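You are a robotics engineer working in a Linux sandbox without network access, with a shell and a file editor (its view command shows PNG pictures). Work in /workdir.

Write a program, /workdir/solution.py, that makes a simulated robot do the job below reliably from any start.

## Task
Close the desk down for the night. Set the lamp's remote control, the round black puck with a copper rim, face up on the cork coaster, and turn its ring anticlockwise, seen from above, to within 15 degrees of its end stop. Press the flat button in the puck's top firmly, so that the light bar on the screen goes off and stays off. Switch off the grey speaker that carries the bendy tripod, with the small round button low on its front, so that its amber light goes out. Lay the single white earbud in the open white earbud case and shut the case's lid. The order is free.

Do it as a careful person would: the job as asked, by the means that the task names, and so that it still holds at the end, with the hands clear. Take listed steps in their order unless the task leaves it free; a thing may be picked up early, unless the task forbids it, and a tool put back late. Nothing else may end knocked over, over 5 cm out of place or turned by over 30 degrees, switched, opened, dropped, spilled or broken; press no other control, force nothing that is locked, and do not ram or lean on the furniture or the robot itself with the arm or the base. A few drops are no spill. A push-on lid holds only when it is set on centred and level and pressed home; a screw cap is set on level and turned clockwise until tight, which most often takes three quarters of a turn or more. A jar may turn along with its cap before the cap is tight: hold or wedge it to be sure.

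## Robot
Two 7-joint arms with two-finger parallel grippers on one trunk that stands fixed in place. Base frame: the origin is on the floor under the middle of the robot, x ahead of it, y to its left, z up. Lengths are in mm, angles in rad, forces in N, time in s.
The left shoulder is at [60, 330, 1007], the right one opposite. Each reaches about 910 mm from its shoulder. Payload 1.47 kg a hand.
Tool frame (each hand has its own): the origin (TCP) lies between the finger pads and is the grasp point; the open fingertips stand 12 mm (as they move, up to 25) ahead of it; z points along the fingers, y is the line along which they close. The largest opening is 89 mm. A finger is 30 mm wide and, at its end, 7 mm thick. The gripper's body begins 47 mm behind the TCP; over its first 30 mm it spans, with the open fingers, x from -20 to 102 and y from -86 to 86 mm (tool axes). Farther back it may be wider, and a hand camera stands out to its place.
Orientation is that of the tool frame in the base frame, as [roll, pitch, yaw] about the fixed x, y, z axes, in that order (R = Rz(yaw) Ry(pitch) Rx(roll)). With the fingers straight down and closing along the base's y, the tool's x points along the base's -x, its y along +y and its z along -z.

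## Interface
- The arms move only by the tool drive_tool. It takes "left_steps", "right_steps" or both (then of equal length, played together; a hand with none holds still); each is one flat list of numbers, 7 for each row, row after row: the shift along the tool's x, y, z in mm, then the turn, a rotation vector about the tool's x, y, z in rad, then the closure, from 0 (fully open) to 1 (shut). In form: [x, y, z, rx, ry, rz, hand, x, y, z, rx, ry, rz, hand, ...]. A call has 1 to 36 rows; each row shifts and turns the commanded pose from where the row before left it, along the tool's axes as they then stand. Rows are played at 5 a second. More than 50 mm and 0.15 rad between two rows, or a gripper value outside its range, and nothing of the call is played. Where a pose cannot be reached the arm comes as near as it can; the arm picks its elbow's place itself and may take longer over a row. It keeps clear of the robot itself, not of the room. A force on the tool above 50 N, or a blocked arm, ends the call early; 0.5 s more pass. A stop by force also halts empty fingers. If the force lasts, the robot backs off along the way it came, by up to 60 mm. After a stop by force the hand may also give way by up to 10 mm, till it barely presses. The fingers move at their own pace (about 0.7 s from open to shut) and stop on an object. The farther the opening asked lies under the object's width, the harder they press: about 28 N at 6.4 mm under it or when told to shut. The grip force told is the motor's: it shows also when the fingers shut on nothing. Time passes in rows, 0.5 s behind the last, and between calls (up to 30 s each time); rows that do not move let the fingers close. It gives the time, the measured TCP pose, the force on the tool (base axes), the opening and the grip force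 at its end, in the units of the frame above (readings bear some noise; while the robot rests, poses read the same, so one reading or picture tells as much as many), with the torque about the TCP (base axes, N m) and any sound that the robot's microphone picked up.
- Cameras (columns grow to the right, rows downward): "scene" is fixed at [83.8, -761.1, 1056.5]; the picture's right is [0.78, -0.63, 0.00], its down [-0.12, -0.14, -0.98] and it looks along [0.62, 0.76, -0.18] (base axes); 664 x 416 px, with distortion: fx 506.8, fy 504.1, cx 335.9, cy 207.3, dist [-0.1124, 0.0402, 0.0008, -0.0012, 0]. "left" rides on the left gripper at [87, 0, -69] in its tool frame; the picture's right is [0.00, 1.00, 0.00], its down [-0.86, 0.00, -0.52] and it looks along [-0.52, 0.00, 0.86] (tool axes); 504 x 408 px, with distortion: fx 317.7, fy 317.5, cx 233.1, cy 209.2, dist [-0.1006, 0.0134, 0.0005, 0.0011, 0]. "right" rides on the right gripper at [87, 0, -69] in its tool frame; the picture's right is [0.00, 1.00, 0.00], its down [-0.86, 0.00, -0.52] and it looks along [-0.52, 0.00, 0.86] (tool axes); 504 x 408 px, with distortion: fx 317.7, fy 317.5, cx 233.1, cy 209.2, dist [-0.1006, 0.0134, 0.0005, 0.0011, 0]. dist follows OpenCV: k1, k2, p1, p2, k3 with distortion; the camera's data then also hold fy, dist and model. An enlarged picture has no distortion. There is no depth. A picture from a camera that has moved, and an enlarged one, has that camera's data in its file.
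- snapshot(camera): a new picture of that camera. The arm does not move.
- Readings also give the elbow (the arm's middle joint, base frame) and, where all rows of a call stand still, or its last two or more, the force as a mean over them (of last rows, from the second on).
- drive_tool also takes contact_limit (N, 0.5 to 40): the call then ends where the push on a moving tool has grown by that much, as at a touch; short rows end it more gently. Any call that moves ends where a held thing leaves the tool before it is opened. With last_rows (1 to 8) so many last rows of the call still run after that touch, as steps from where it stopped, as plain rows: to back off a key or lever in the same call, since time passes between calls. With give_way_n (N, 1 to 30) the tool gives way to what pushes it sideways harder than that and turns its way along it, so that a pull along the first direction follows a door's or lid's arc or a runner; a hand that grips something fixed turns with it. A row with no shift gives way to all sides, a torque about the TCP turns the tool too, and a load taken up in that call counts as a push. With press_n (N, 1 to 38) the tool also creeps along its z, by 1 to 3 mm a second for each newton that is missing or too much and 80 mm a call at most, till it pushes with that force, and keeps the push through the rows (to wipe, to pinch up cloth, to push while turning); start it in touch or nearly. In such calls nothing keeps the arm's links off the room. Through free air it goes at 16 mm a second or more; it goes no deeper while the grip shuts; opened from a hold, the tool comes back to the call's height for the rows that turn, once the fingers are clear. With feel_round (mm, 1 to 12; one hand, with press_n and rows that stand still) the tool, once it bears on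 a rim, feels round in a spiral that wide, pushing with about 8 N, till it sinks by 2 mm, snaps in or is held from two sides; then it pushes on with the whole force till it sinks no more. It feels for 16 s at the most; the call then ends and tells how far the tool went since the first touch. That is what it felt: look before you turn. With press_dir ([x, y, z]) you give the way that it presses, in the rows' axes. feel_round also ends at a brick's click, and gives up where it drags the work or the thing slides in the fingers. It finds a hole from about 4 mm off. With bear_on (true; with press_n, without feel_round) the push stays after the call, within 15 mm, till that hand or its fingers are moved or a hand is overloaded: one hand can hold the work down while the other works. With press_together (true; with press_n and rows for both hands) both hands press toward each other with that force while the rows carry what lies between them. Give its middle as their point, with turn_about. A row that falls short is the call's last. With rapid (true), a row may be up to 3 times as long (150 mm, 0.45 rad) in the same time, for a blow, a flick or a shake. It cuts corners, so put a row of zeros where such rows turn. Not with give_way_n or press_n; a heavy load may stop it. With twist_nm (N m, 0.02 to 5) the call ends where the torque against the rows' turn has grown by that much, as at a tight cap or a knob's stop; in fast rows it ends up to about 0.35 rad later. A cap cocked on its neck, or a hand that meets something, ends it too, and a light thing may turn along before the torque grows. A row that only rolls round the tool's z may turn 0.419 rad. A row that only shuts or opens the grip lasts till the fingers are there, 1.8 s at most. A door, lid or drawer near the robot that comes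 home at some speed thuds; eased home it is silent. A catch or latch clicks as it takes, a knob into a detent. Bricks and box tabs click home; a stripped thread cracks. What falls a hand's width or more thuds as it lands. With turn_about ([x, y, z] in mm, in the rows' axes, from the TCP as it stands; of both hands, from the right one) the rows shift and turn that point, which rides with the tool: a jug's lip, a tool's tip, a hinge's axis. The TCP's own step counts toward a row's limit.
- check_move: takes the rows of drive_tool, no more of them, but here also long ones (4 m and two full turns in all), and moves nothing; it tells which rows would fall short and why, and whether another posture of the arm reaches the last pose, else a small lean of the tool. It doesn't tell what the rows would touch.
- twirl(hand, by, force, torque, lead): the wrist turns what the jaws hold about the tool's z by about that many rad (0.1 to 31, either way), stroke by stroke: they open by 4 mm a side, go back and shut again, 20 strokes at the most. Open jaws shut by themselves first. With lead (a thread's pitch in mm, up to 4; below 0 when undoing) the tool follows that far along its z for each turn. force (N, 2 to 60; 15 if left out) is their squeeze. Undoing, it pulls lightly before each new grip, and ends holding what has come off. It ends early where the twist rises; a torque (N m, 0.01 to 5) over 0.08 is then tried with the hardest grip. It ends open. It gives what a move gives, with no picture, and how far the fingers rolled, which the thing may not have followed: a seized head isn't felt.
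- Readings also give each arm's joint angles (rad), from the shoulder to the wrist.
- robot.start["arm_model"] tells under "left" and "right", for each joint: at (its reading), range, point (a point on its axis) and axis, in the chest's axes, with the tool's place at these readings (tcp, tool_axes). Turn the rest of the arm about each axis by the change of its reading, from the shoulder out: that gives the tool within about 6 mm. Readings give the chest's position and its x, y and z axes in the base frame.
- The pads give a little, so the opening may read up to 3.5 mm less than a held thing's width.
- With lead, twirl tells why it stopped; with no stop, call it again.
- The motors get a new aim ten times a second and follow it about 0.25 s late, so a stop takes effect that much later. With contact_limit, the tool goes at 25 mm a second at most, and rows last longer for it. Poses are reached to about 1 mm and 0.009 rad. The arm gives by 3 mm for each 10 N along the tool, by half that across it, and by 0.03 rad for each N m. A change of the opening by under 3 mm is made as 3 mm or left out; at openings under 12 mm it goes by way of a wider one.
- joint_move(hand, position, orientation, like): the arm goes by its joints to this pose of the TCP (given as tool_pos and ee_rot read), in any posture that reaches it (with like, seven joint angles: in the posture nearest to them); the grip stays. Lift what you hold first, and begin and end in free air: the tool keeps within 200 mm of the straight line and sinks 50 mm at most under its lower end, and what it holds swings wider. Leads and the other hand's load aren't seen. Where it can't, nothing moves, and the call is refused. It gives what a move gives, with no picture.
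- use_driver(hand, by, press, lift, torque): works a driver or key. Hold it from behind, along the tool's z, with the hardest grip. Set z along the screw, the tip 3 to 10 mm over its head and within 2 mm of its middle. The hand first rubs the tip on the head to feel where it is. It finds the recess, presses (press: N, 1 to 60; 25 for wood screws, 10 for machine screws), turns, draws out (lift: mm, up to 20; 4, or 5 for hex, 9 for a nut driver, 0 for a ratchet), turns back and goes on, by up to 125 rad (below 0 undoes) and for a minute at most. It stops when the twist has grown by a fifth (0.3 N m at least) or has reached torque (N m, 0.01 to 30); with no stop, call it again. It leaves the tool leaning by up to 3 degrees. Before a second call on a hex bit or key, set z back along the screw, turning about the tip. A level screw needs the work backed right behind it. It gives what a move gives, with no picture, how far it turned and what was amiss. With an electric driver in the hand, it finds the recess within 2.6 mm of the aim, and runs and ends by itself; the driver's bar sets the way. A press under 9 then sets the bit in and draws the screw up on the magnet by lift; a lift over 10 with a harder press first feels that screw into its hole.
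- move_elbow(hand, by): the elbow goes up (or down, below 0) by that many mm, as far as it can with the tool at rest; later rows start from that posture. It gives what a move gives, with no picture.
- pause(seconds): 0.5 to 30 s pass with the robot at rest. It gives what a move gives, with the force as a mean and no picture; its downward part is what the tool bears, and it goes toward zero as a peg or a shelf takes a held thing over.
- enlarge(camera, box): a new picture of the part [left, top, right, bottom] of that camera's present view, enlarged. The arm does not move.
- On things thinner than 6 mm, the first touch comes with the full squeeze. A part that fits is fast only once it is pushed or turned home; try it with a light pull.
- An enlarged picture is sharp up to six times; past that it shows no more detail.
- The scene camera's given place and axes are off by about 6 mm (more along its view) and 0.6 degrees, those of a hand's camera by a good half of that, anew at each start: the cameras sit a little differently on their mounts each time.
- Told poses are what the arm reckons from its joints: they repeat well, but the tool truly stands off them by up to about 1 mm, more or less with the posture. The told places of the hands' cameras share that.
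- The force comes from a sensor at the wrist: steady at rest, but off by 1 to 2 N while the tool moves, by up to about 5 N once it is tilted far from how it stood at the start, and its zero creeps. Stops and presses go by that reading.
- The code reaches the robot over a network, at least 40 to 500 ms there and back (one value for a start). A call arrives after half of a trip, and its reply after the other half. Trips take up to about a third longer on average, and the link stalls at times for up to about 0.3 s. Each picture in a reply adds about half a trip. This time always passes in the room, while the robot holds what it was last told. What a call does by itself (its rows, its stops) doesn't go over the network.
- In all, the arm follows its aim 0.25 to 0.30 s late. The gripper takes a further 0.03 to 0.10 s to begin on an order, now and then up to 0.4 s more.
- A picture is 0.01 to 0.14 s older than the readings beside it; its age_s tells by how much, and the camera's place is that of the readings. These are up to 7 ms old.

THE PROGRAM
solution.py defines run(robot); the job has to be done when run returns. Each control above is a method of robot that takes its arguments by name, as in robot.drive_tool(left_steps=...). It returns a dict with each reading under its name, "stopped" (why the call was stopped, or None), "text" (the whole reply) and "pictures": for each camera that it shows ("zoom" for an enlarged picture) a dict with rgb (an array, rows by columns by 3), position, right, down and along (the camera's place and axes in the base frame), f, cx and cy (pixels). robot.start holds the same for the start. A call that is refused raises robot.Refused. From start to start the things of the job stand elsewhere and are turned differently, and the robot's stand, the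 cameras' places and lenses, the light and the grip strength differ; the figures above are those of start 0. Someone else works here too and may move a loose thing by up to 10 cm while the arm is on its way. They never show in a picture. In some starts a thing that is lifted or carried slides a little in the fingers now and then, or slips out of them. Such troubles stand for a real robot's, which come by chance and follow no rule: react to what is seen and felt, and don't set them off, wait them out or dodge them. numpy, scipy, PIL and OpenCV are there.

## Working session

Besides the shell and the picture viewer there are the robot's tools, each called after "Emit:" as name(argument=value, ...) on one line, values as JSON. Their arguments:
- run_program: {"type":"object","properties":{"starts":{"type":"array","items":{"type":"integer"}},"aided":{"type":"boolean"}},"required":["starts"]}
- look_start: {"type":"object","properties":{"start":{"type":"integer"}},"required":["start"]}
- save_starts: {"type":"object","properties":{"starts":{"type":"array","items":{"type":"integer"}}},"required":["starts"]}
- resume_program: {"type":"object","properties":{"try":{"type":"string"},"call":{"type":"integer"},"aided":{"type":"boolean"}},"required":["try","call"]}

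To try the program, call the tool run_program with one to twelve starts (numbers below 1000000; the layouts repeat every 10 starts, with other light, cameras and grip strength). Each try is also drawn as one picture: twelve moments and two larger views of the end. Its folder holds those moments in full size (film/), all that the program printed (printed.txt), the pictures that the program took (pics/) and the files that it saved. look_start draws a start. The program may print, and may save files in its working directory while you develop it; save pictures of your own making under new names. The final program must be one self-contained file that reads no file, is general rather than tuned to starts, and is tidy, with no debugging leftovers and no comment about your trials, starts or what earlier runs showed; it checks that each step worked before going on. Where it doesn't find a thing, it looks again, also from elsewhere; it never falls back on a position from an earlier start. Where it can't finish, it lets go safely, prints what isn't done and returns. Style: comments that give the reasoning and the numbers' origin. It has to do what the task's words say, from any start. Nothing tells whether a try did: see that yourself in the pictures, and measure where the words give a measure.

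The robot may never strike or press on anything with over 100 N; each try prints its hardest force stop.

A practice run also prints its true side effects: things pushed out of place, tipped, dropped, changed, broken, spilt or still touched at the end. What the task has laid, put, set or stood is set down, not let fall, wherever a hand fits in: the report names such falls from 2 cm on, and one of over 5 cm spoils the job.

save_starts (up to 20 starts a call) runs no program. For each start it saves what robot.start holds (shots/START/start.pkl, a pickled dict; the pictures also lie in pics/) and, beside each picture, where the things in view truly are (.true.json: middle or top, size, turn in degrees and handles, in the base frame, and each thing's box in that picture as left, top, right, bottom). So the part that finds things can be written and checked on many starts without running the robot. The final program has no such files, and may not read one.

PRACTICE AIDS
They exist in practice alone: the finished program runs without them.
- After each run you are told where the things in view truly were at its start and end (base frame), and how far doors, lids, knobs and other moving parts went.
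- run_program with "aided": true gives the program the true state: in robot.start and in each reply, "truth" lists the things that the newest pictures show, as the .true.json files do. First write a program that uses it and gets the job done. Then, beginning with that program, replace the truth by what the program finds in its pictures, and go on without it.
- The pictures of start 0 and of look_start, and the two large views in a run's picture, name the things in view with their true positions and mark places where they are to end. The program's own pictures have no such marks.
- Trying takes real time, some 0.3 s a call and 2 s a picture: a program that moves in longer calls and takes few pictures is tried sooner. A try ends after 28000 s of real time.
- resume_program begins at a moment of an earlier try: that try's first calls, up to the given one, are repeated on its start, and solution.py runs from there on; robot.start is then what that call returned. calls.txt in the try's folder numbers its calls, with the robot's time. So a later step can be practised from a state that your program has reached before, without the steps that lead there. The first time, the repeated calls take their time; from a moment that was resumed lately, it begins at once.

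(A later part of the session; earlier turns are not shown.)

```bash
cd /workdir; mkdir -p tmp; cat > tmp/tab.py <<'E'
import json,pickle
for s in range(20):
    th={}
    for c in ('scene','right','left'):
        for x in json.load(open(f'shots/{s}/pics/000_{c}.true.json'))['things']:
            th.setdefault(x['name'],x)
    d=pickle.load(open(f'shots/{s}/start.pkl','rb'))
    print('---',s,d['left_tool_pos'],d['right_tool_pos'],d['chest position'], d['pictures']['scene']['position'], d['pictures']['scene']['along'], d['pictures']['right']['f'])
    for n,x in th.items():
        if 'key' in n: continue
        print('  ',n,{k:v for k,v in x.items() if k in('centre','size','yaw','tilt','now','axis','pivot','foot_top_z','handles')})
E
python3 tmp/tab.py | head -130
python3 -c "
from PIL import Image
for c,(w,h) in (('scene',(664,416)),('right',(504,408)),('left',(504,408))):
    n=3 if c=='scene' else 4
    im=Image.new('RGB',(w*n,h*(4 if n==3 else 3)))
    for s in range(12):
        im.paste(Image.open(f'shots/{s}/pics/000_{c}.png'),((s%n)*w,(s//n)*h))
    im.save(f'tmp/m_{c}.png')
"
```

```text
--- 0 [514.6, 29.5, 1063.5] [434.6, -394.8, 1070.1] [0.0, 0.3, 1006.9] [  83.8 -761.1 1056.5] [ 0.6172  0.7649 -0.1843] 317.7
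   lamp controller {'centre': [560.0, -120.0, 771.0], 'size': [73.0, 73.0, 16.0], 'yaw': -90.0, 'tilt': 0, 'foot_top_z': [763.0, 779.0]}
   coaster {'centre': [570.0, 20.0, 766.0], 'size': [100.0, 100.0, 6.0], 'yaw': -90.0, 'tilt': 0, 'foot_top_z': [763.0, 769.0]}
   brightness ring {'centre': [560.0, -120.0, 787.0], 'handles': [[560.0, -120.0, 788.0]], 'axis': [0.0, 0.0, -1.0], 'pivot': [560.0, -120.0, 787.0], 'now': 150.0}
   lamp button {'centre': [560.0, -120.0, 794.0], 'handles': [[560.0, -120.0, 796.0]], 'axis': [0.0, 0.0, -1.0], 'now': -0.0}
   bench speaker power button {'centre': [771.0, -368.0, 920.0], 'handles': [[768.0, -367.0, 920.0]], 'axis': [0.96, -0.29, -0.01], 'now': -0.0}
   earbud {'centre': [533.0, -199.0, 768.0], 'size': [14.0, 29.0, 11.0], 'yaw': 68.0, 'tilt': 0, 'foot_top_z': [763.0, 774.0]}
   earbud case {'centre': [628.0, -354.0, 767.0], 'size': [55.0, 43.0, 14.0], 'yaw': 173.0, 'tilt': 0, 'foot_top_z': [760.0, 773.0]}
   earbud case lid {'centre': [624.0, -386.0, 795.0], 'handles': [[624.0, -387.0, 816.0]], 'axis': [0.99, -0.12, 0.0], 'pivot': [625.0, -376.0, 774.0], 'now': 100.0}
   paper towel {'centre': [540.0, 177.0, 768.0]}
--- 1 [391.1, 10.5, 1136.2] [412.6, -410.0, 1075.6] [-0.0, -0.0, 1007.0] [ 313.7 -878.3 1130.7] [ 0.4257  0.8593 -0.2834] 317.7
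   lamp controller {'centre': [647.0, -81.0, 771.0], 'size': [73.0, 73.0, 16.0], 'yaw': 1.0, 'tilt': 0, 'foot_top_z': [763.0, 779.0]}
   coaster {'centre': [670.0, 20.0, 766.0], 'size': [100.0, 100.0, 6.0], 'yaw': -90.0, 'tilt': 0, 'foot_top_z': [763.0, 769.0]}
   brightness ring {'centre': [647.0, -81.0, 787.0], 'handles': [[647.0, -81.0, 788.0]], 'axis': [0.0, 0.0, -1.0], 'pivot': [647.0, -81.0, 787.0], 'now': 150.0}
   lamp button {'centre': [647.0, -81.0, 794.0], 'handles': [[647.0, -81.0, 796.0]], 'axis': [0.0, 0.0, -1.0], 'now': -0.0}
   bench speaker power button {'centre': [871.0, -368.0, 920.0], 'handles': [[868.0, -367.0, 920.0]], 'axis': [0.96, -0.29, -0.01], 'now': -0.0}
   earbud {'centre': [646.0, -176.0, 768.0], 'size': [14.0, 29.0, 11.0], 'yaw': -89.0, 'tilt': 0, 'foot_top_z': [763.0, 774.0]}
   earbud case {'centre': [690.0, -373.0, 767.0], 'size': [55.0, 43.0, 14.0], 'yaw': -131.0, 'tilt': 0, 'foot_top_z': [760.0, 773.0]}
   earbud case lid {'centre': [715.0, -394.0, 795.0], 'handles': [[715.0, -395.0, 816.0]], 'axis': [0.65, 0.76, 0.0], 'pivot': [707.0, -388.0, 774.0], 'now': 100.0}
   charging cable {'centre': [650.0, -393.0, 713.0]}
--- 2 [317.5, 41.3, 1160.2] [456.0, -363.3, 1061.3] [-0.0, -0.0, 1006.9] [ 315.6  606.1 1165.7] [ 0.3053 -0.8939 -0.3283] 317.7
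   lamp controller {'centre': [661.0, -82.0, 771.0], 'size': [73.0, 73.0, 16.0], 'yaw': -180.0, 'tilt': 0, 'foot_top_z': [763.0, 779.0]}
   coaster {'centre': [670.0, 20.0, 766.0], 'size': [100.0, 100.0, 6.0], 'yaw': -90.0, 'tilt': 0, 'foot_top_z': [763.0, 769.0]}
   brightness ring {'centre': [661.0, -82.0, 787.0], 'handles': [[661.0, -82.0, 788.0]], 'axis': [0.0, 0.0, -1.0], 'pivot': [661.0, -82.0, 787.0], 'now': 150.0}
   lamp button {'centre': [661.0, -82.0, 794.0], 'handles': [[661.0, -82.0, 796.0]], 'axis': [0.0, 0.0, -1.0], 'now': -0.0}
   bench speaker power button {'centre': [871.0, -368.0, 920.0], 'handles': [[868.0, -367.0, 920.0]], 'axis': [0.96, -0.29, -0.01], 'now': -0.0}
   earbud {'centre': [637.0, -194.0, 768.0], 'size': [14.0, 29.0, 11.0], 'yaw': -6.0, 'tilt': 0, 'foot_top_z': [763.0, 774.0]}
   earbud case {'centre': [712.0, -351.0, 767.0], 'size': [55.0, 43.0, 14.0], 'yaw': 152.0, 'tilt': 0, 'foot_top_z': [760.0, 773.0]}
   earbud case lid {'centre': [697.0, -380.0, 795.0], 'handles': [[696.0, -381.0, 816.0]], 'axis': [0.88, -0.47, 0.0], 'pivot': [701.0, -371.0, 774.0], 'now': 100.0}
   charging cable {'centre': [650.0, -393.0, 713.0]}
--- 3 [390.8, 29.4, 1092.2] [406.1, -352.3, 1089.1] [0.0, 0.2, 1006.9] [ -41.3 -572.5 1203.2] [ 0.7675  0.5261 -0.3664] 317.7
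   lamp controller {'centre': [597.0, -123.0, 771.0], 'size': [73.0, 73.0, 16.0], 'yaw': 167.0, 'tilt': 0, 'foot_top_z': [763.0, 779.0]}
   coaster {'centre': [620.0, 20.0, 766.0], 'size': [100.0, 100.0, 6.0], 'yaw': -90.0, 'tilt': 0, 'foot_top_z': [763.0, 769.0]}
   brightness ring {'centre': [597.0, -123.0, 787.0], 'handles': [[597.0, -123.0, 788.0]], 'axis': [0.0, 0.0, -1.0], 'pivot': [597.0, -123.0, 787.0], 'now': 150.0}
   lamp button {'centre': [597.0, -123.0, 794.0], 'handles': [[597.0, -123.0, 796.0]], 'axis': [0.0, 0.0, -1.0], 'now': -0.0}
   bench speaker power button {'centre': [821.0, -368.0, 920.0], 'handles': [[818.0, -367.0, 920.0]], 'axis': [0.96, -0.29, -0.01], 'now': -0.0}
   earbud {'centre': [658.0, -205.0, 768.0], 'size': [14.0, 29.0, 11.0], 'yaw': 112.0, 'tilt': 0, 'foot_top_z': [763.0, 774.0]}
   earbud case {'centre': [569.0, -330.0, 767.0], 'size': [55.0, 43.0, 14.0], 'yaw': 99.0, 'tilt': 0, 'foot_top_z': [760.0, 773.0]}
   earbud case lid {'centre': [537.0, -335.0, 795.0], 'handles': [[536.0, -335.0, 816.0]], 'axis': [0.16, -0.99, 0.0], 'pivot': [547.0, -334.0, 774.0], 'now': 100.0}
   paper towel {'centre': [590.0, 177.0, 768.0]}
   charging cable {'centre': [600.0, -392.0, 713.0]}
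--- 4 [389.7, -36.0, 1093.8] [349.7, -302.6, 1097.8] [0.1, -0.0, 1007.0] [  22.  -693.6 1089.7] [ 0.7507  0.6253 -0.2131] 317.7
   lamp controller {'centre': [637.0, -160.0, 771.0], 'size': [73.0, 73.0, 16.0], 'yaw': 93.0, 'tilt': 0, 'foot_top_z': [763.0, 779.0]}
   coaster {'centre': [670.0, -30.0, 766.0], 'size': [100.0, 100.0, 6.0], 'yaw': -90.0, 'tilt': 0, 'foot_top_z': [763.0, 769.0]}
   brightness ring {'centre': [637.0, -160.0, 787.0], 'handles': [[637.0, -160.0, 788.0]], 'axis': [0.0, 0.0, -1.0], 'pivot': [637.0, -160.0, 787.0], 'now': 150.0}
   lamp button {'centre': [637.0, -160.0, 794.0], 'handles': [[637.0, -160.0, 796.0]], 'axis': [0.0, 0.0, -1.0], 'now': -0.0}
   bench speaker power button {'centre': [871.0, -418.0, 920.0], 'handles': [[868.0, -417.0, 920.0]], 'axis': [0.96, -0.29, -0.01], 'now': -0.0}
   earbud {'centre': [732.0, -262.0, 768.0], 'size': [14.0, 29.0, 11.0], 'yaw': 61.0, 'tilt': 0, 'foot_top_z': [763.0, 774.0]}
   earbud case {'centre': [696.0, -407.0, 767.0], 'size': [55.0, 43.0, 14.0], 'yaw': -113.0, 'tilt': 0, 'foot_top_z': [760.0, 773.0]}
   earbud case lid {'centre': [726.0, -420.0, 795.0], 'handles': [[726.0, -420.0, 816.0]], 'axis': [0.39, 0.92, 0.0], 'pivot': [717.0, -416.0, 774.0], 'now': 100.0}
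   paper towel {'centre': [640.0, 127.0, 768.0]}
--- 5 [391.4, -11.9, 1159.8] [343.5, -310.0, 1155.6] [-0.1, 0.1, 1006.9] [ 366.  -842.2 1262.9] [ 0.2908  0.8373 -0.463 ] 317.7
   lamp controller {'centre': [599.0, -112.0, 771.0], 'size': [73.0, 73.0, 16.0], 'yaw': 148.0, 'tilt': 0, 'foot_top_z': [763.0, 779.0]}
   coaster {'centre': [620.0, 20.0, 766.0], 'size': [100.0, 100.0, 6.0], 'yaw': -90.0, 'tilt': 0, 'foot_top_z': [763.0, 769.0]}
   brightness ring {'centre': [599.0, -112.0, 787.0], 'handles': [[599.0, -112.0, 788.0]], 'axis': [0.0, 0.0, -1.0], 'pivot': [599.0, -112.0, 787.0], 'now': 150.0}
   lamp button {'centre': [599.0, -112.0, 794.0], 'handles': [[599.0, -112.0, 796.0]], 'axis': [0.0, 0.0, -1.0], 'now': -0.0}
   bench speaker power button {'centre': [821.0, -368.0, 920.0], 'handles': [[818.0, -367.0, 920.0]], 'axis': [0.96, -0.29, -0.01], 'now': -0.0}
   earbud {'centre': [601.0, -208.0, 768.0], 'size': [14.0, 29.0, 11.0], 'yaw': 176.0, 'tilt': 0, 'foot_top_z': [763.0, 774.0]}
   earbud case {'centre': [576.0, -337.0, 767.0], 'size': [55.0, 43.0, 14.0], 'yaw': -101.0, 'tilt': 0, 'foot_top_z': [760.0, 773.0]}
   earbud case lid {'centre': [608.0, -343.0, 795.0], 'handles': [[609.0, -343.0, 816.0]], 'axis': [0.19, 0.98, 0.0], 'pivot': [598.0, -341.0, 774.0], 'now': 100.0}
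--- 6 [390.2, 36.1, 1087.4] [344.3, -309.3, 1124.9] [-0.1, -0.1, 1006.9] [ 738.7  578.2 1088.1] [-0.2184 -0.9476 -0.2329] 317.7
   lamp controller {'centre': [643.0, -187.0, 771.0], 'size': [73.0, 73.0, 16.0], 'yaw': 13.0, 'tilt': 0, 'foot_top_z': [763.0, 779.0]}
   coaster {'centre': [670.0, -30.0, 766.0], 'size': [100.0, 100.0, 6.0], 'yaw': -90.0, 'tilt': 0, 'foot_top_z': [763.0, 769.0]}
   brightness ring {'centre': [643.0, -187.0, 787.0], 'handles': [[643.0, -187.0, 788.0]], 'axis': [0.0, 0.0, -1.0], 'pivot': [643.0, -187.0, 787.0], 'now': 150.0}
   lamp button {'centre': [643.0, -187.0, 794.0], 'handles': [[643.0, -187.0, 796.0]], 'axis': [0.0, 0.0, -1.0], 'now': -0.0}
   bench speaker power button {'centre': [871.0, -418.0, 920.0], 'handles': [[868.0, -417.0, 920.0]], 'axis': [0.96, -0.29, -0.01], 'now': -0.0}
   earbud {'centre': [726.0, -228.0, 768.0], 'size': [14.0, 29.0, 11.0], 'yaw': 162.0, 'tilt': 0, 'foot_top_z': [763.0, 774.0]}
   earbud case {'centre': [694.0, -369.0, 767.0], 'size': [55.0, 43.0, 14.0], 'yaw': 114.0, 'tilt': 0, 'foot_top_z': [760.0, 773.0]}
   earbud case lid {'centre': [664.0, -383.0, 795.0], 'handles': [[664.0, -383.0, 816.0]], 'axis': [0.41, -0.91, 0.0], 'pivot': [673.0, -378.0, 774.0], 'now': 100.0}
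   paper towel {'centre': [640.0, 127.0, 768.0]}
--- 7 [319.3, 24.9, 1160.1] [363.4, -286.5, 1100.3] [-0.0, 0.1, 1007.1] [ 496.3 -896.2 1169.6] [ 0.113   0.9521 -0.284 ] 317.7
   lamp controller {'centre': [560.0, -120.0, 771.0], 'size': [73.0, 73.0, 16.0], 'yaw': -90.0, 'tilt': 0, 'foot_top_z': [763.0, 779.0]}
   coaster {'centre': [570.0, 20.0, 766.0], 'size': [100.0, 100.0, 6.0], 'yaw': -90.0, 'tilt': 0, 'foot_top_z': [763.0, 769.0]}
   brightness ring {'centre': [560.0, -120.0, 787.0], 'handles': [[560.0, -120.0, 788.0]], 'axis': [0.0, 0.0, -1.0], 'pivot': [560.0, -120.0, 787.0], 'now': 150.0}
   lamp button {'centre': [560.0, -120.0, 794.0], 'handles': [[560.0, -120.0, 796.0]], 'axis': [0.0, 0.0, -1.0], 'now': -0.0}
   bench speaker power button {'centre': [770.0, -368.0, 920.0], 'handles': [[768.0, -367.0, 920.0]], 'axis': [0.96, -0.29, -0.01], 'now': -0.0}
   earbud {'centre': [530.0, -199.0, 768.0], 'size': [14.0, 29.0, 11.0], 'yaw': -37.0, 'tilt': 0, 'foot_top_z': [763.0, 774.0]}
   earbud case {'centre': [535.0, -265.0, 770.0], 'size': [55.0, 43.0, 14.0], 'yaw': -50.0, 'tilt': 7, 'foot_top_z': [760.0, 779.0]}
   earbud case lid {'centre': [560.0, -243.0, 795.0], 'handles': [[560.0, -243.0, 817.0]], 'axis': [-0.64, 0.77, -0.02], 'pivot': [552.0, -250.0, 774.0], 'now': 93.1}
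   charging cable {'centre': [550.0, -394.0, 714.0]}
--- 8 [462.9, -10.6, 1067.3] [359.5, -291.6, 1145.1] [0.1, -0.1, 1007.0] [ 130.6 -776.5 1128.5] [ 0.5629  0.7911 -0.2394] 317.7
   lamp controller {'centre': [540.0, -170.0, 771.0], 'size': [73.0, 73.0, 16.0], 'yaw': 3.0, 'tilt': 0, 'foot_top_z': [763.0, 779.0]}
   coaster {'centre': [547.0, -14.0, 766.0], 'size': [100.0, 100.0, 6.0], 'yaw': 90.0, 'tilt': 0, 'foot_top_z': [763.0, 769.0]}
   brightness ring {'centre': [540.0, -170.0, 787.0], 'handles': [[540.0, -170.0, 788.0]], 'axis': [0.0, 0.0, -1.0], 'pivot': [540.0, -170.0, 787.0], 'now': 150.0}
   lamp button {'centre': [540.0, -170.0, 794.0], 'handles': [[540.0, -170.0, 796.0]], 'axis': [0.0, 0.0, -1.0], 'now': -0.0}
   bench speaker power button {'centre': [770.0, -368.0, 920.0], 'handles': [[768.0, -367.0, 920.0]], 'axis': [0.96, -0.29, -0.01], 'now': -0.0}
   earbud {'centre': [643.0, -177.0, 768.0], 'size': [14.0, 29.0, 11.0], 'yaw': -88.0, 'tilt': 0, 'foot_top_z': [763.0, 774.0]}
   earbud case {'centre': [593.0, -304.0, 767.0], 'size': [55.0, 43.0, 14.0], 'yaw': -147.0, 'tilt': 0, 'foot_top_z': [760.0, 773.0]}
   earbud case lid {'centre': [611.0, -331.0, 795.0], 'handles': [[611.0, -332.0, 816.0]], 'axis': [0.84, 0.55, 0.0], 'pivot': [605.0, -323.0, 774.0], 'now': 100.1}
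   paper towel {'centre': [540.0, 177.0, 768.0]}
--- 9 [462.6, -10.1, 1081.0] [466.2, -414.4, 1080.3] [0.1, 0.1, 1007.0] [ 141.2 -777.2 1169.8] [ 0.5246  0.7872 -0.3241] 317.7
   lamp controller {'centre': [549.0, -165.0, 771.0], 'size': [73.0, 73.0, 16.0], 'yaw': 27.0, 'tilt': 0, 'foot_top_z': [763.0, 779.0]}
   coaster {'centre': [570.0, 20.0, 766.0], 'size': [100.0, 100.0, 6.0], 'yaw': -90.0, 'tilt': 0, 'foot_top_z': [763.0, 769.0]}
   brightness ring {'centre': [549.0, -165.0, 787.0], 'handles': [[549.0, -165.0, 788.0]], 'axis': [0.0, 0.0, -1.0], 'pivot': [549.0, -165.0, 787.0], 'now': 150.0}
   lamp button {'centre': [549.0, -165.0, 794.0], 'handles': [[549.0, -165.0, 796.0]], 'axis': [0.0, 0.0, -1.0], 'now': -0.0}
   bench speaker power button {'centre': [771.0, -368.0, 920.0], 'handles': [[768.0, -367.0, 920.0]], 'axis': [0.96, -0.29, -0.01], 'now': -0.0}
   earbud {'centre': [535.0, -57.0, 768.0], 'size': [14.0, 29.0, 11.0], 'yaw': -116.0, 'tilt': 0, 'foot_top_z': [763.0, 774.0]}
   earbud case {'centre': [601.0, -301.0, 767.0], 'size': [55.0, 43.0, 14.0], 'yaw': -166.0, 'tilt': 0, 'foot_top_z': [760.0, 773.0]}
   earbud case lid {'centre': [609.0, -333.0, 795.0], 'handles': [[609.0, -333.0, 816.0]], 'axis': [0.97, 0.24, 0.0], 'pivot': [606.0, -323.0, 774.0], 'now': 100.0}
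   side tripod leg end {'centre': [811.0, -441.0, 1155.0], 'handles': [[808.0, -449.0, 1142.0]], 'axis': [-0.82, 0.57, 0.01], 'pivot': [820.0, -423.0, 1185.0], 'now': -0.0}
   paper towel {'centre': [540.0, 177.0, 768.0]}
   charging cable {'centre': [550.0, -393.0, 713.0]}
--- 10 [462.1, 19.9, 1102.0] [410.7, -350.9, 1068.3] [-0.1, 0.0, 1006.9] [ -15.6 -647.8 1132.7] [ 0.7311  0.6269 -0.2694] 317.7
   lamp controller {'centre': [560.0, -120.0, 771.0], 'size': [73.0, 73.0, 16.0], 'yaw': -90.0, 'tilt': 0, 'foot_top_z': [763.0, 779.0]}
   coaster {'centre': [570.0, 20.0, 766.0], 'size': [100.0, 100.0, 6.0], 'yaw': -90.0, 'tilt': 0, 'foot_top_z': [763.0, 769.0]}
   brightness ring {'centre': [560.0, -120.0, 787.0], 'handles': [[560.0, -120.0, 788.0]], 'axis': [0.0, 0.0, -1.0], 'pivot': [560.0, -120.0, 787.0], 'now': 150.0}
   lamp button {'centre': [560.0, -120.0, 794.0], 'handles': [[560.0, -120.0, 796.0]], 'axis': [0.0, 0.0, -1.0], 'now': -0.0}
   bench speaker power button {'centre': [771.0, -368.0, 920.0], 'handles': [[768.0, -367.0, 920.0]], 'axis': [0.96, -0.29, -0.01], 'now': -0.0}
   earbud {'centre': [533.0, -199.0, 768.0], 'size': [14.0, 29.0, 11.0], 'yaw': 68.0, 'tilt': 0, 'foot_top_z': [763.0, 774.0]}
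   earbud case {'centre': [628.0, -354.0, 767.0], 'size': [55.0, 43.0, 14.0], 'yaw': 173.0, 'tilt': 0, 'foot_top_z': [760.0, 773.0]}
   earbud case lid {'centre': [624.0, -386.0, 795.0], 'handles': [[624.0, -387.0, 816.0]], 'axis': [0.99, -0.12, 0.0], 'pivot': [625.0, -376.0, 774.0], 'now': 100.0}
   paper towel {'centre': [540.0, 177.0, 768.0]}
   charging cable {'centre': [550.0, -392.0, 713.0]}
--- 11 [317.8, 36.5, 1145.0] [451.6, -451.5, 1100.7] [-0.0, -0.0, 1006.9] [ 717.1 -994.8 1200.7] [-0.1143  0.935  -0.3357] 317.7
   lamp controller {'centre': [647.0, -81.0, 771.0], 'size': [73.0, 73.0, 16.0], 'yaw': 1.0, 'tilt': 0, 'foot_top_z': [763.0, 779.0]}
   coaster {'centre': [670.0, 20.0, 766.0], 'size': [100.0, 100.0, 6.0], 'yaw': -90.0, 'tilt': 0, 'foot_top_z': [763.0, 769.0]}
   brightness ring {'centre': [647.0, -81.0, 787.0], 'handles': [[647.0, -81.0, 788.0]], 'axis': [0.0, 0.0, -1.0], 'pivot': [647.0, -81.0, 787.0], 'now': 150.0}
   lamp button {'centre': [647.0, -81.0, 794.0], 'handles': [[647.0, -81.0, 796.0]], 'axis': [0.0, 0.0, -1.0], 'now': -0.0}
   bench speaker power button {'centre': [871.0, -368.0, 920.0], 'handles': [[868.0, -367.0, 920.0]], 'axis': [0.96, -0.29, -0.01], 'now': -0.0}
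   earbud {'centre': [646.0, -176.0, 768.0], 'size': [14.0, 29.0, 11.0], 'yaw': -89.0, 'tilt': 0, 'foot_top_z': [763.0, 774.0]}
   earbud case {'centre': [690.0, -373.0, 767.0], 'size': [55.0, 43.0, 14.0], 'yaw': -131.0, 'tilt': 0, 'foot_top_z': [760.0, 773.0]}
   earbud case lid {'centre': [715.0, -394.0, 795.0], 'handles': [[715.0, -395.0, 816.0]], 'axis': [0.65, 0.76, 0.0], 'pivot': [707.0, -388.0, 774.0], 'now': 100.0}
   charging cable {'centre': [650.0, -393.0, 713.0]}
--- 12 [318.4, 33.9, 1159.9] [348.9, -304.1, 1118.9] [-0.0, 0.1, 1007.0] [ 229.4  567.  1154.9] [ 0.4179 -0.8537 -0.3109] 317.7
   lamp controller {'centre': [661.0, -82.0, 771.0], 'size': [73.0, 73.0, 16.0], 'yaw': -180.0, 'tilt': 0, 'foot_top_z': [763.0, 779.0]}
   coaster {'centre': [670.0, 20.0, 766.0], 'size': [100.0, 100.0, 6.0], 'yaw': -90.0, 'tilt': 0, 'foot_top_z': [763.0, 769.0]}
   brightness ring {'centre': [661.0, -82.0, 787.0], 'handles': [[661.0, -82.0, 788.0]], 'axis': [0.0, 0.0, -1.0], 'pivot': [661.0, -82.0, 787.0], 'now': 150.0}
   lamp button {'centre': [661.0, -82.0, 794.0], 'handles': [[661.0, -82.0, 796.0]], 'axis': [0.0, 0.0, -1.0], 'now': -0.0}
   bench speaker power button {'centre': [871.0, -368.0, 920.0], 'handles': [[868.0, -367.0, 920.0]], 'axis': [0.96, -0.29, -0.01], 'now': -0.0}
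   earbud {'centre': [637.0, -194.0, 768.0], 'size': [14.0, 29.0, 11.0], 'yaw': -6.0, 'tilt': 0, 'foot_top_z': [763.0, 774.0]}Exception ignored on flushing sys.stdout:
BrokenPipeError: [Errno 32] Broken pipe
```

View /workdir/tmp/m_scene.png

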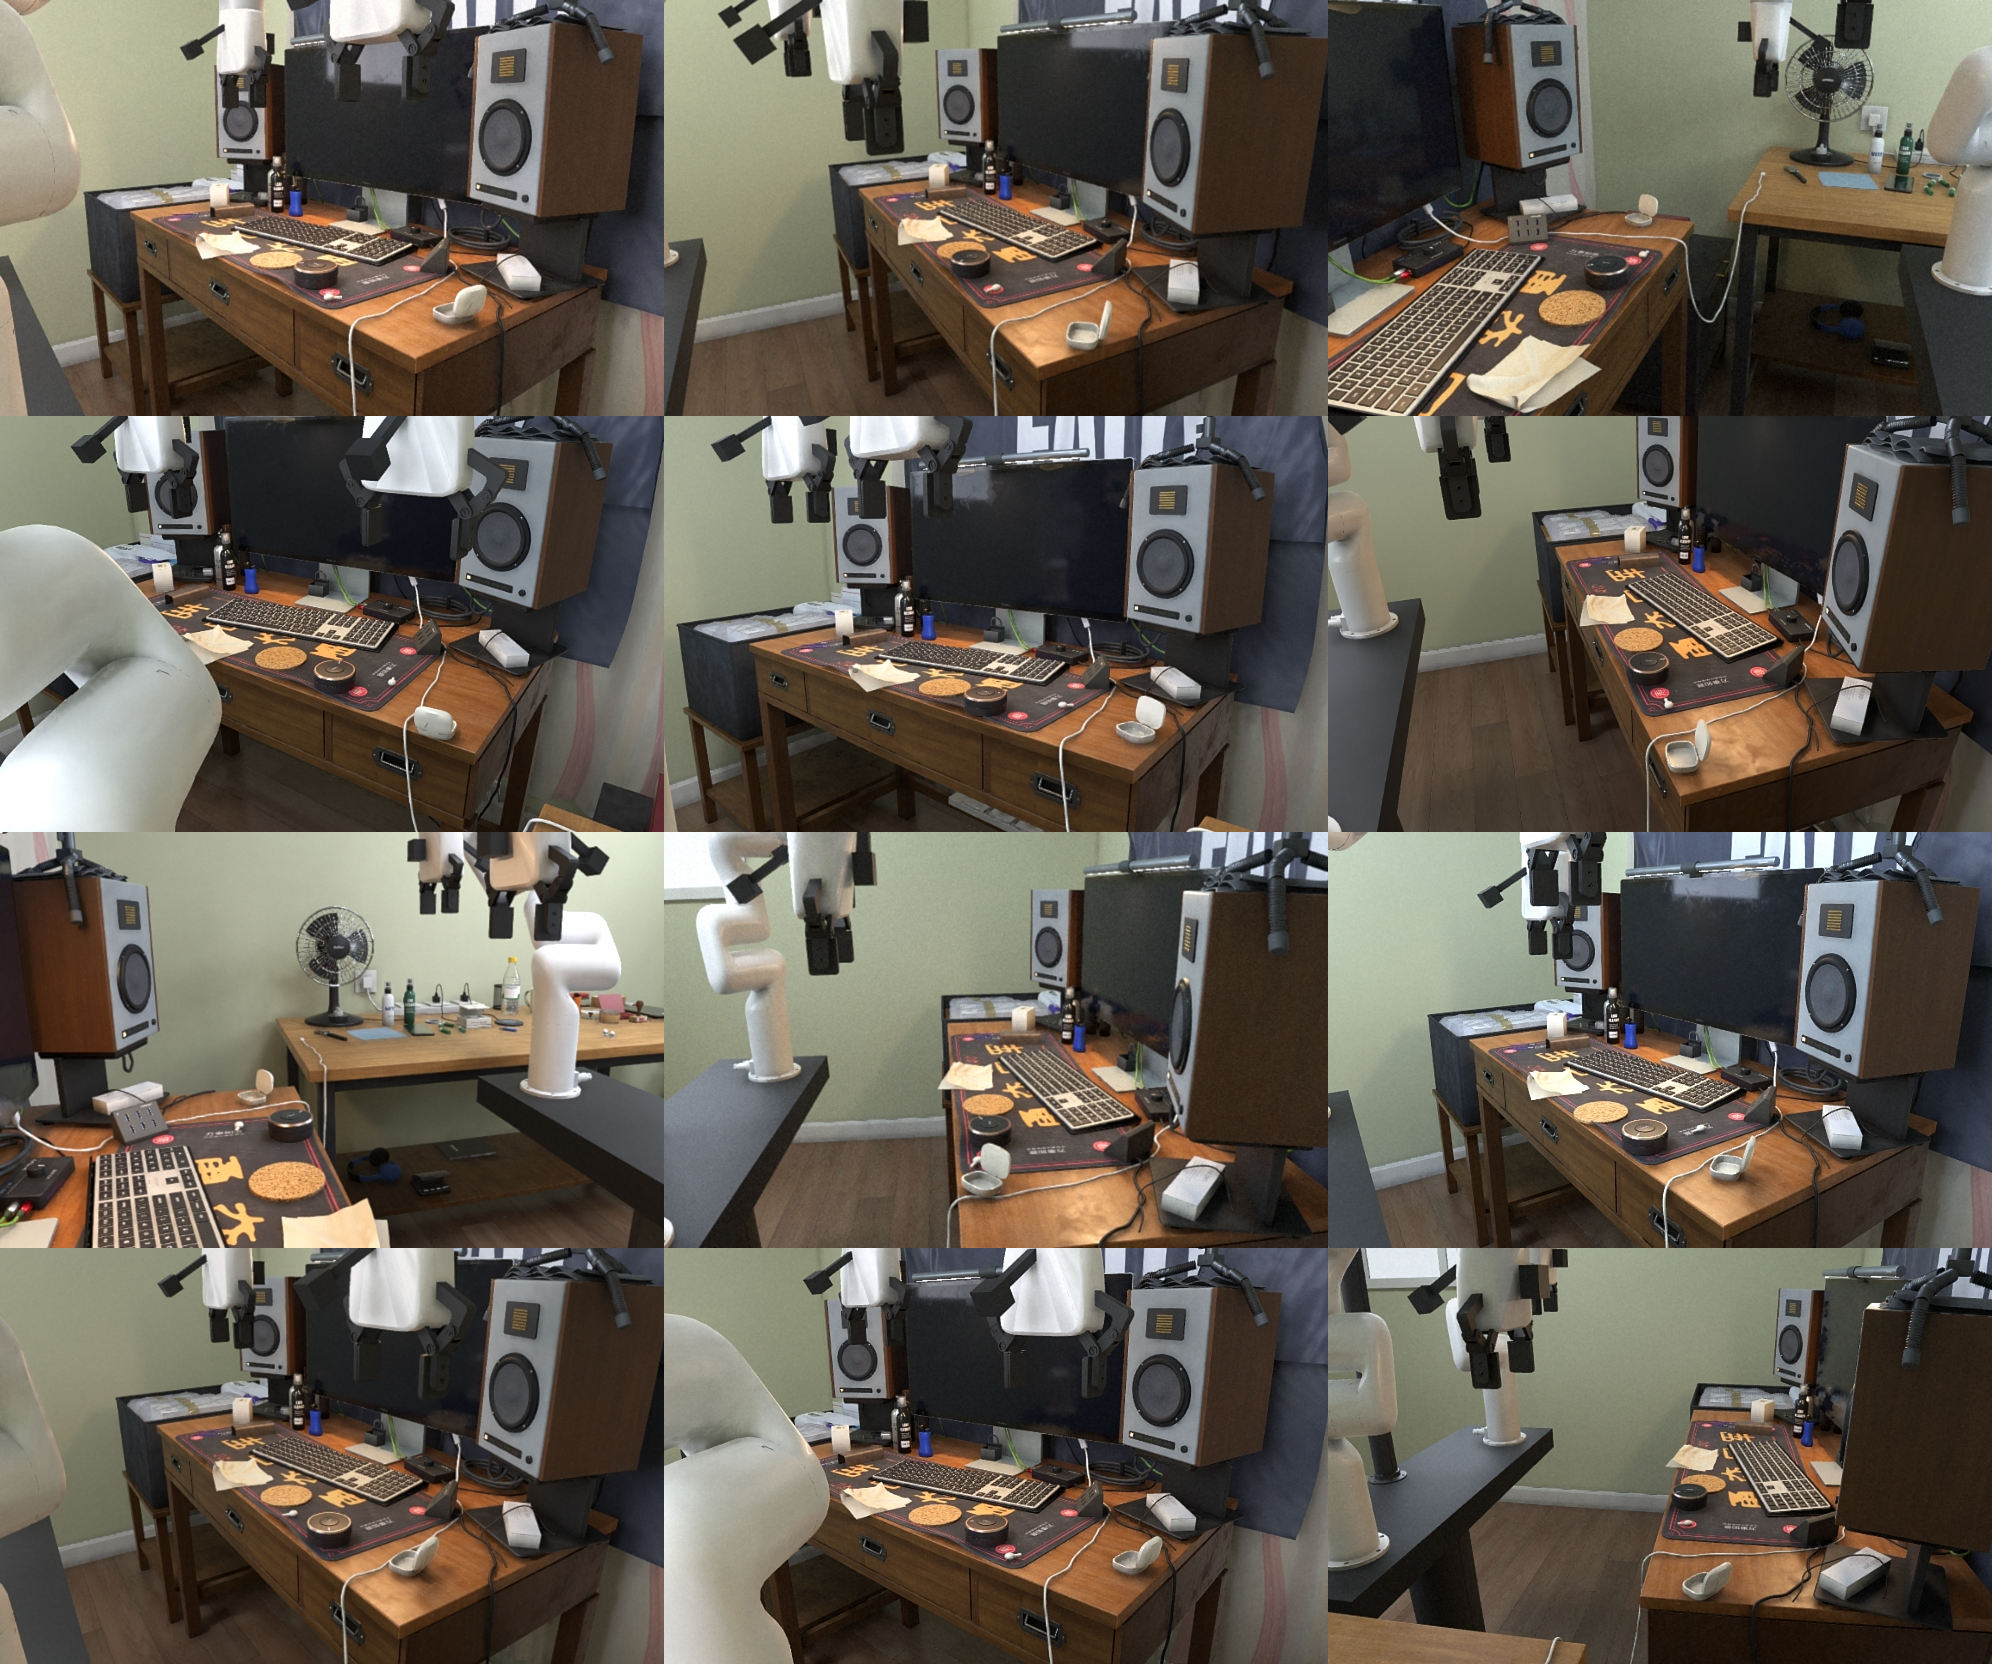

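View /workdir/tmp/m_right.png

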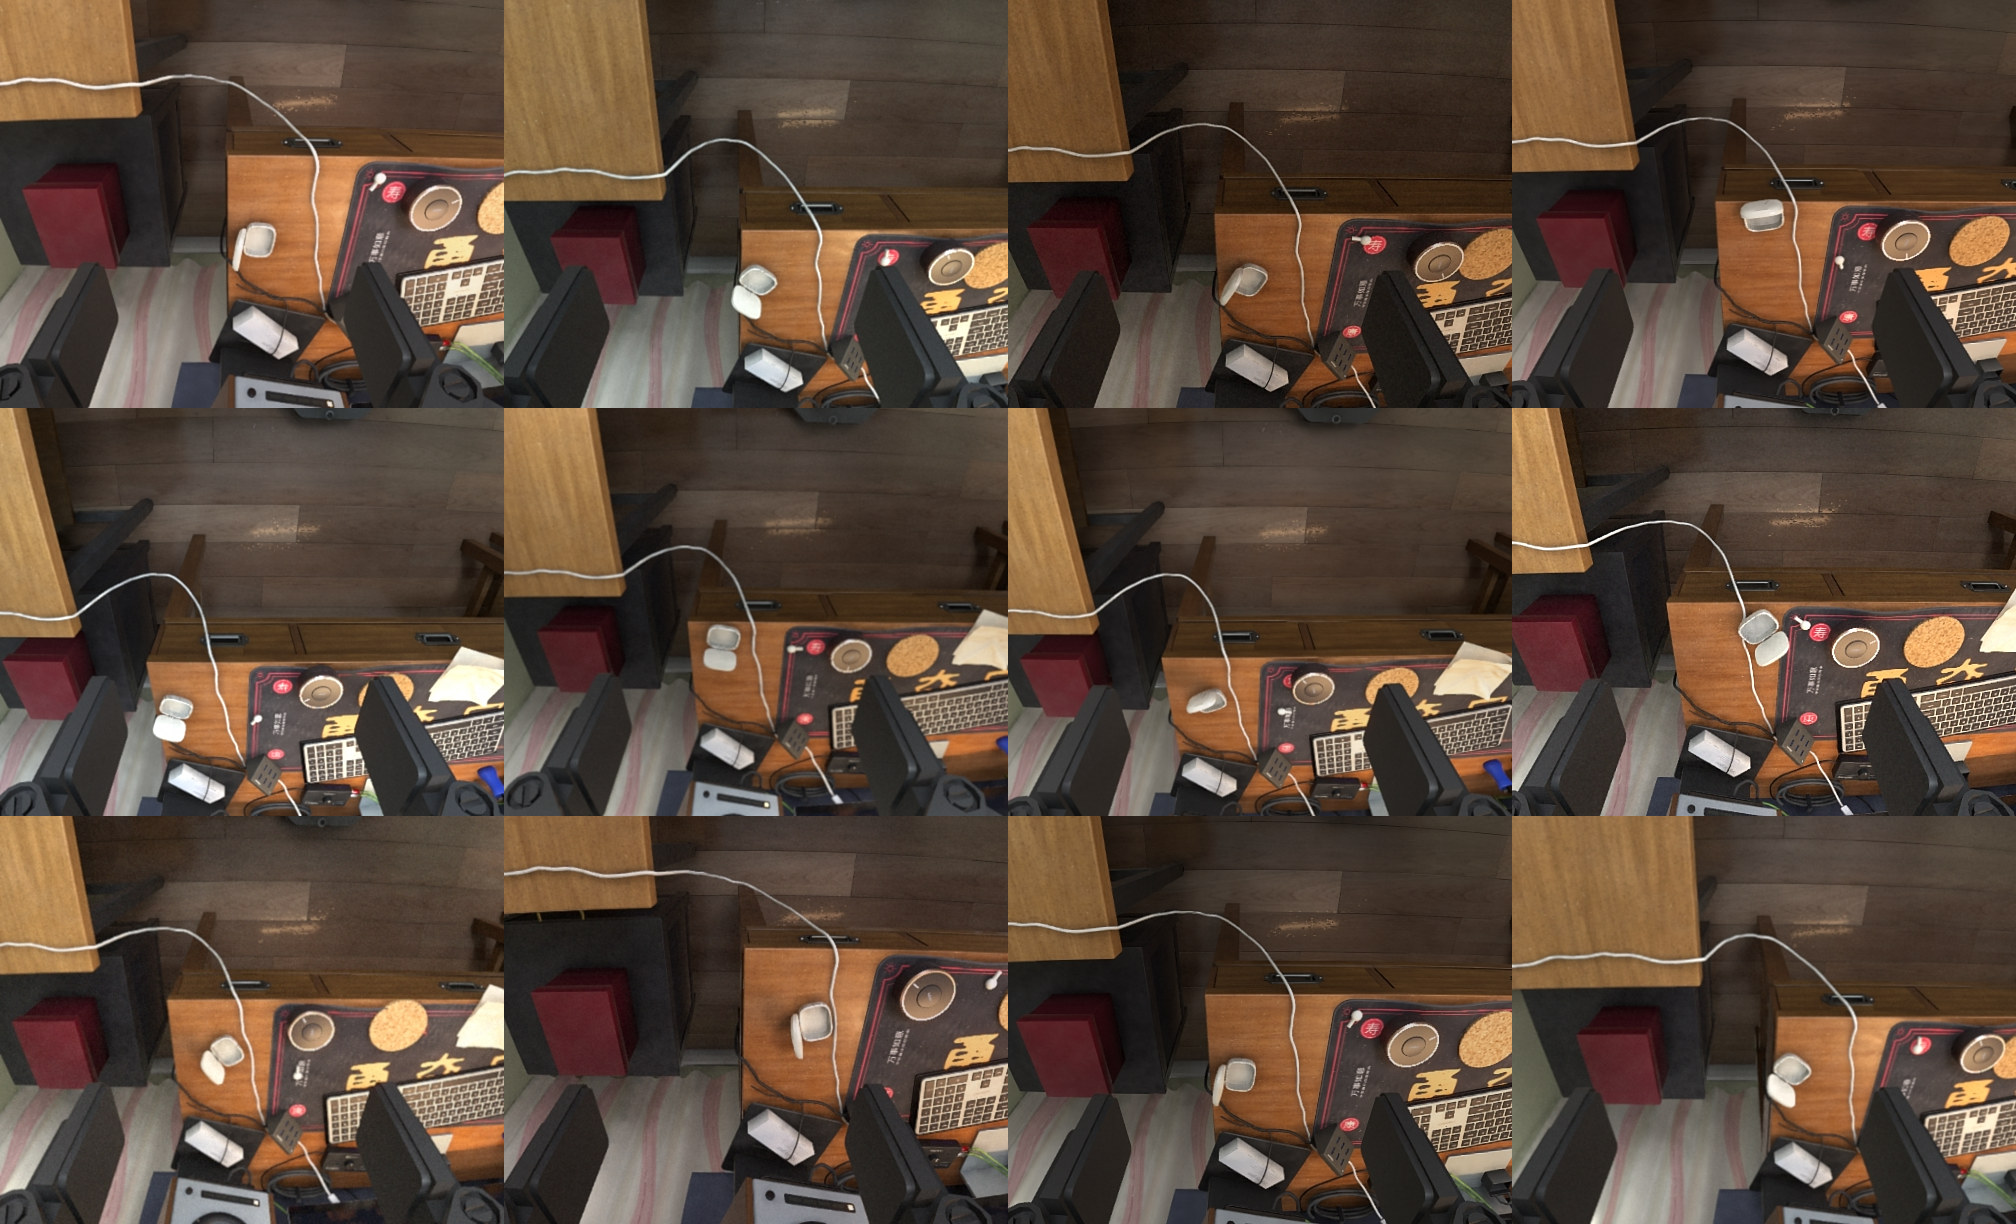

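View /workdir/tmp/m_left.png

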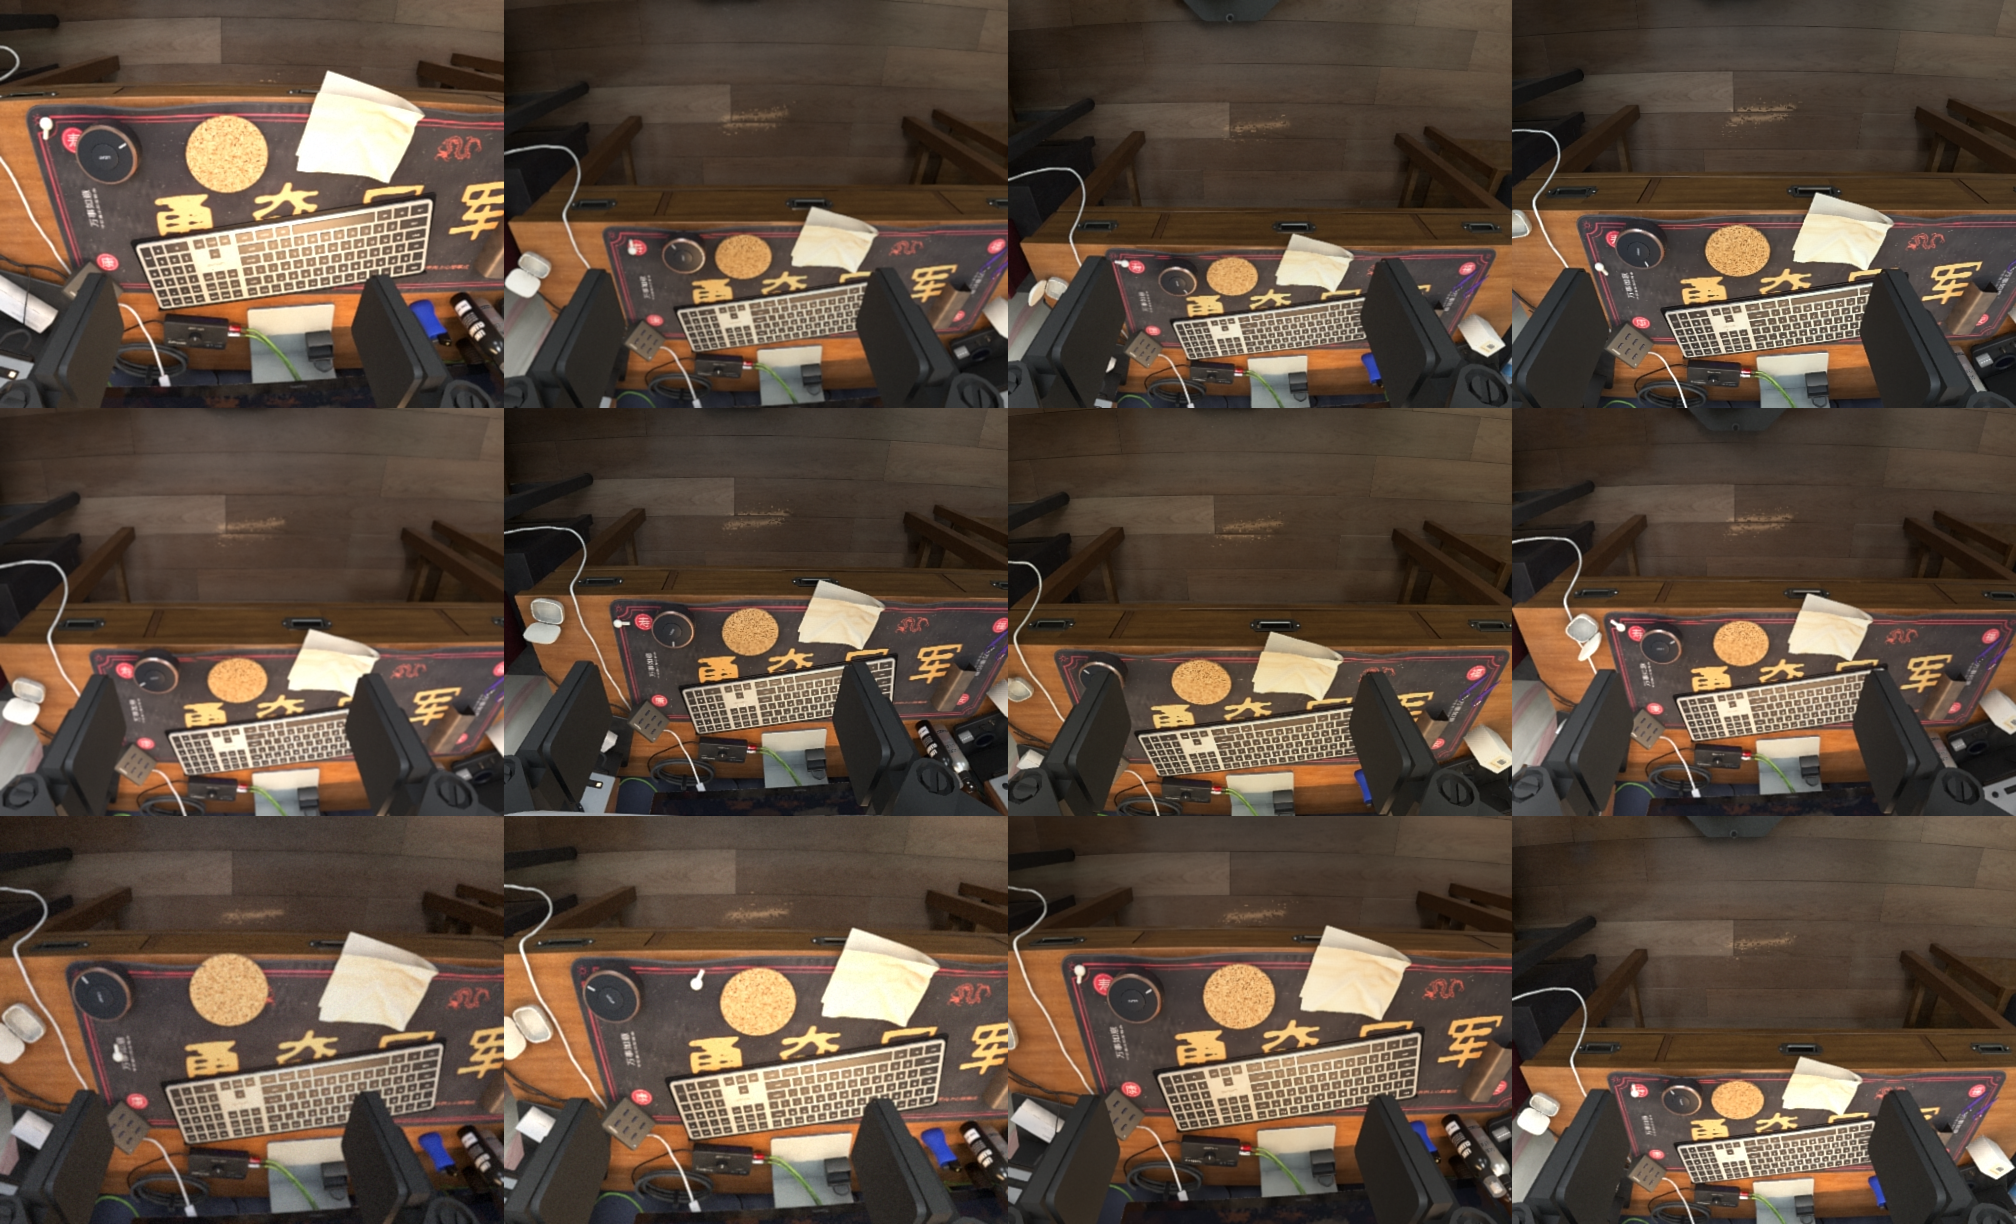

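```bash
cd /workdir; cat > tmp/base.py <<'E'
import numpy as np, cv2, pickle
from scipy.spatial.transform import Rotation as Rot
def Rz(a): return Rot.from_euler('z',a).as_matrix()
def down(heading, lean=0.0):
    # heading: direction (rad) in which the camera looks; lean>0 tips the fingers that way
    R0=np.diag([-1.,1,-1])
    return Rz(heading)@Rot.from_euler('y',-lean).as_matrix()@R0
class Arm:
    def __init__(s,robot):
        s.r=robot; s.last=robot.start; s.grip={'left':0.,'right':0.}; s.truth={}
        s.note(robot.start)
    def note(s,r):
        if 'left_tool_pos' in r or 'right_tool_pos' in r:
            s.last={**s.last,**r}
        t=r.get('truth') or []
        if isinstance(t,dict): t=t.get('things',t)
        for x in t: s.truth[x['name']]=x
        return r
    def pose(s,h):
        return np.array(s.last[h+'_tool_pos'],float),Rot.from_euler('xyz',s.last[h+'_ee_rot']).as_matrix()
    def rows(s,h,p,R,g,step=40,turn=0.13):
        p0,R0=s.pose(h)
        if R is None: R=R0
        rv=Rot.from_matrix(R0.T@R).as_rotvec()
        n=max(1,int(np.ceil(max(np.linalg.norm(p-p0)/step,np.linalg.norm(rv)/turn))))
        out=[]
        for k in range(n):
            Rk=R0@Rot.from_rotvec(rv*k/n).as_matrix()
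            out.append([*(Rk.T@(p-p0)/n),*(rv/n),g])
        return out
    def drive(s,h,rows,**k):
        r=s.note(s.r.drive_tool(**{h+'_steps':[float(v) for x in rows for v in x]},**k))
        print(h,'->',r.get(h+'_tool_pos'),r.get(h+'_ee_rot'),'F',r.get(h+'_contact_force'),'T',r.get(h+'_wrist_torque'),'w',r.get(h+'_width'),r.get(h+'_grasp_force'),'stop',r['stopped'],'t',r.get('t'))
        return r
    def move(s,h,p,R=None,g=None,step=40,turn=0.13,**k):
        if g is not None: s.grip[h]=g
        rows=s.rows(h,np.array(p,float),R,s.grip[h],step,turn)
        for i in range(0,len(rows),36):
            r=s.drive(h,rows[i:i+36],**k)
        return r
    def look_pose(s,target,dist,R):
        cam=np.array([87,0,-69.]); al=np.array([-0.516,0,0.8565])
        return np.array(target,float)-R@(cam+al*dist)
def proj(pic,P):
    d=np.array(P,float)-pic['position']
    x,y,z=d@pic['right'],d@pic['down'],d@pic['along']
    x/=z;y/=z
    k=pic.get('dist',[0,0,0,0,0]); r2=x*x+y*y; q=1+k[0]*r2+k[1]*r2*r2
    return pic['cx']+pic['f']*x*q, pic['cy']+pic.get('fy',pic['f'])*y*q
def zoom(a,cam,pic,P,half):
    u,v=proj(pic,P)
    return a.r.enlarge(camera=cam,box=[int(max(0,u-half)),int(max(0,v-half)),int(min(pic['rgb'].shape[1],u+half)),int(min(pic['rgb'].shape[0],v+half))])
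E
cat tmp/base.py > solution.py; cat >> solution.py <<'E'
def run(robot):
    a=Arm(robot); T=a.truth
    print(list(robot.start.keys()))
    R=down(0)
    c=T['earbud case']['centre']
    r=a.move('right',a.look_pose(c,190,R),R); print(r['text']); print(r.keys(), r['pictures'].keys())
    z=zoom(a,'right',r['pictures']['right'],c,70); print(z['text'],{k:v for k,v in z['pictures']['zoom'].items() if k!='rgb'},z['pictures']['zoom']['rgb'].shape)
    R=down(0,-0.54)
    r=a.move('right',a.look_pose(c,200,R),R)
    zoom(a,'right',r['pictures']['right'],c,70)
    R=down(0)
    c=T['earbud']['centre']
    r=a.move('right',a.look_pose(c,170,R),R)
    zoom(a,'right',r['pictures']['right'],c,45)
    c=T['lamp button']['centre']
    r=a.move('right',a.look_pose(c,190,R),R)
    zoom(a,'right',r['pictures']['right'],c,90)
    c=T['bench speaker power button']['centre']
    R=down(-0.29,0.6)
    r=a.move('right',[500,-300,1000],R)
    r=a.move('right',a.look_pose(c,250,R),R)
    zoom(a,'right',r['pictures']['right'],c,90)
    print(robot.check_move(right_steps=[0,0,500,0,0,0,0]))
E
```

```text
(no output)
```

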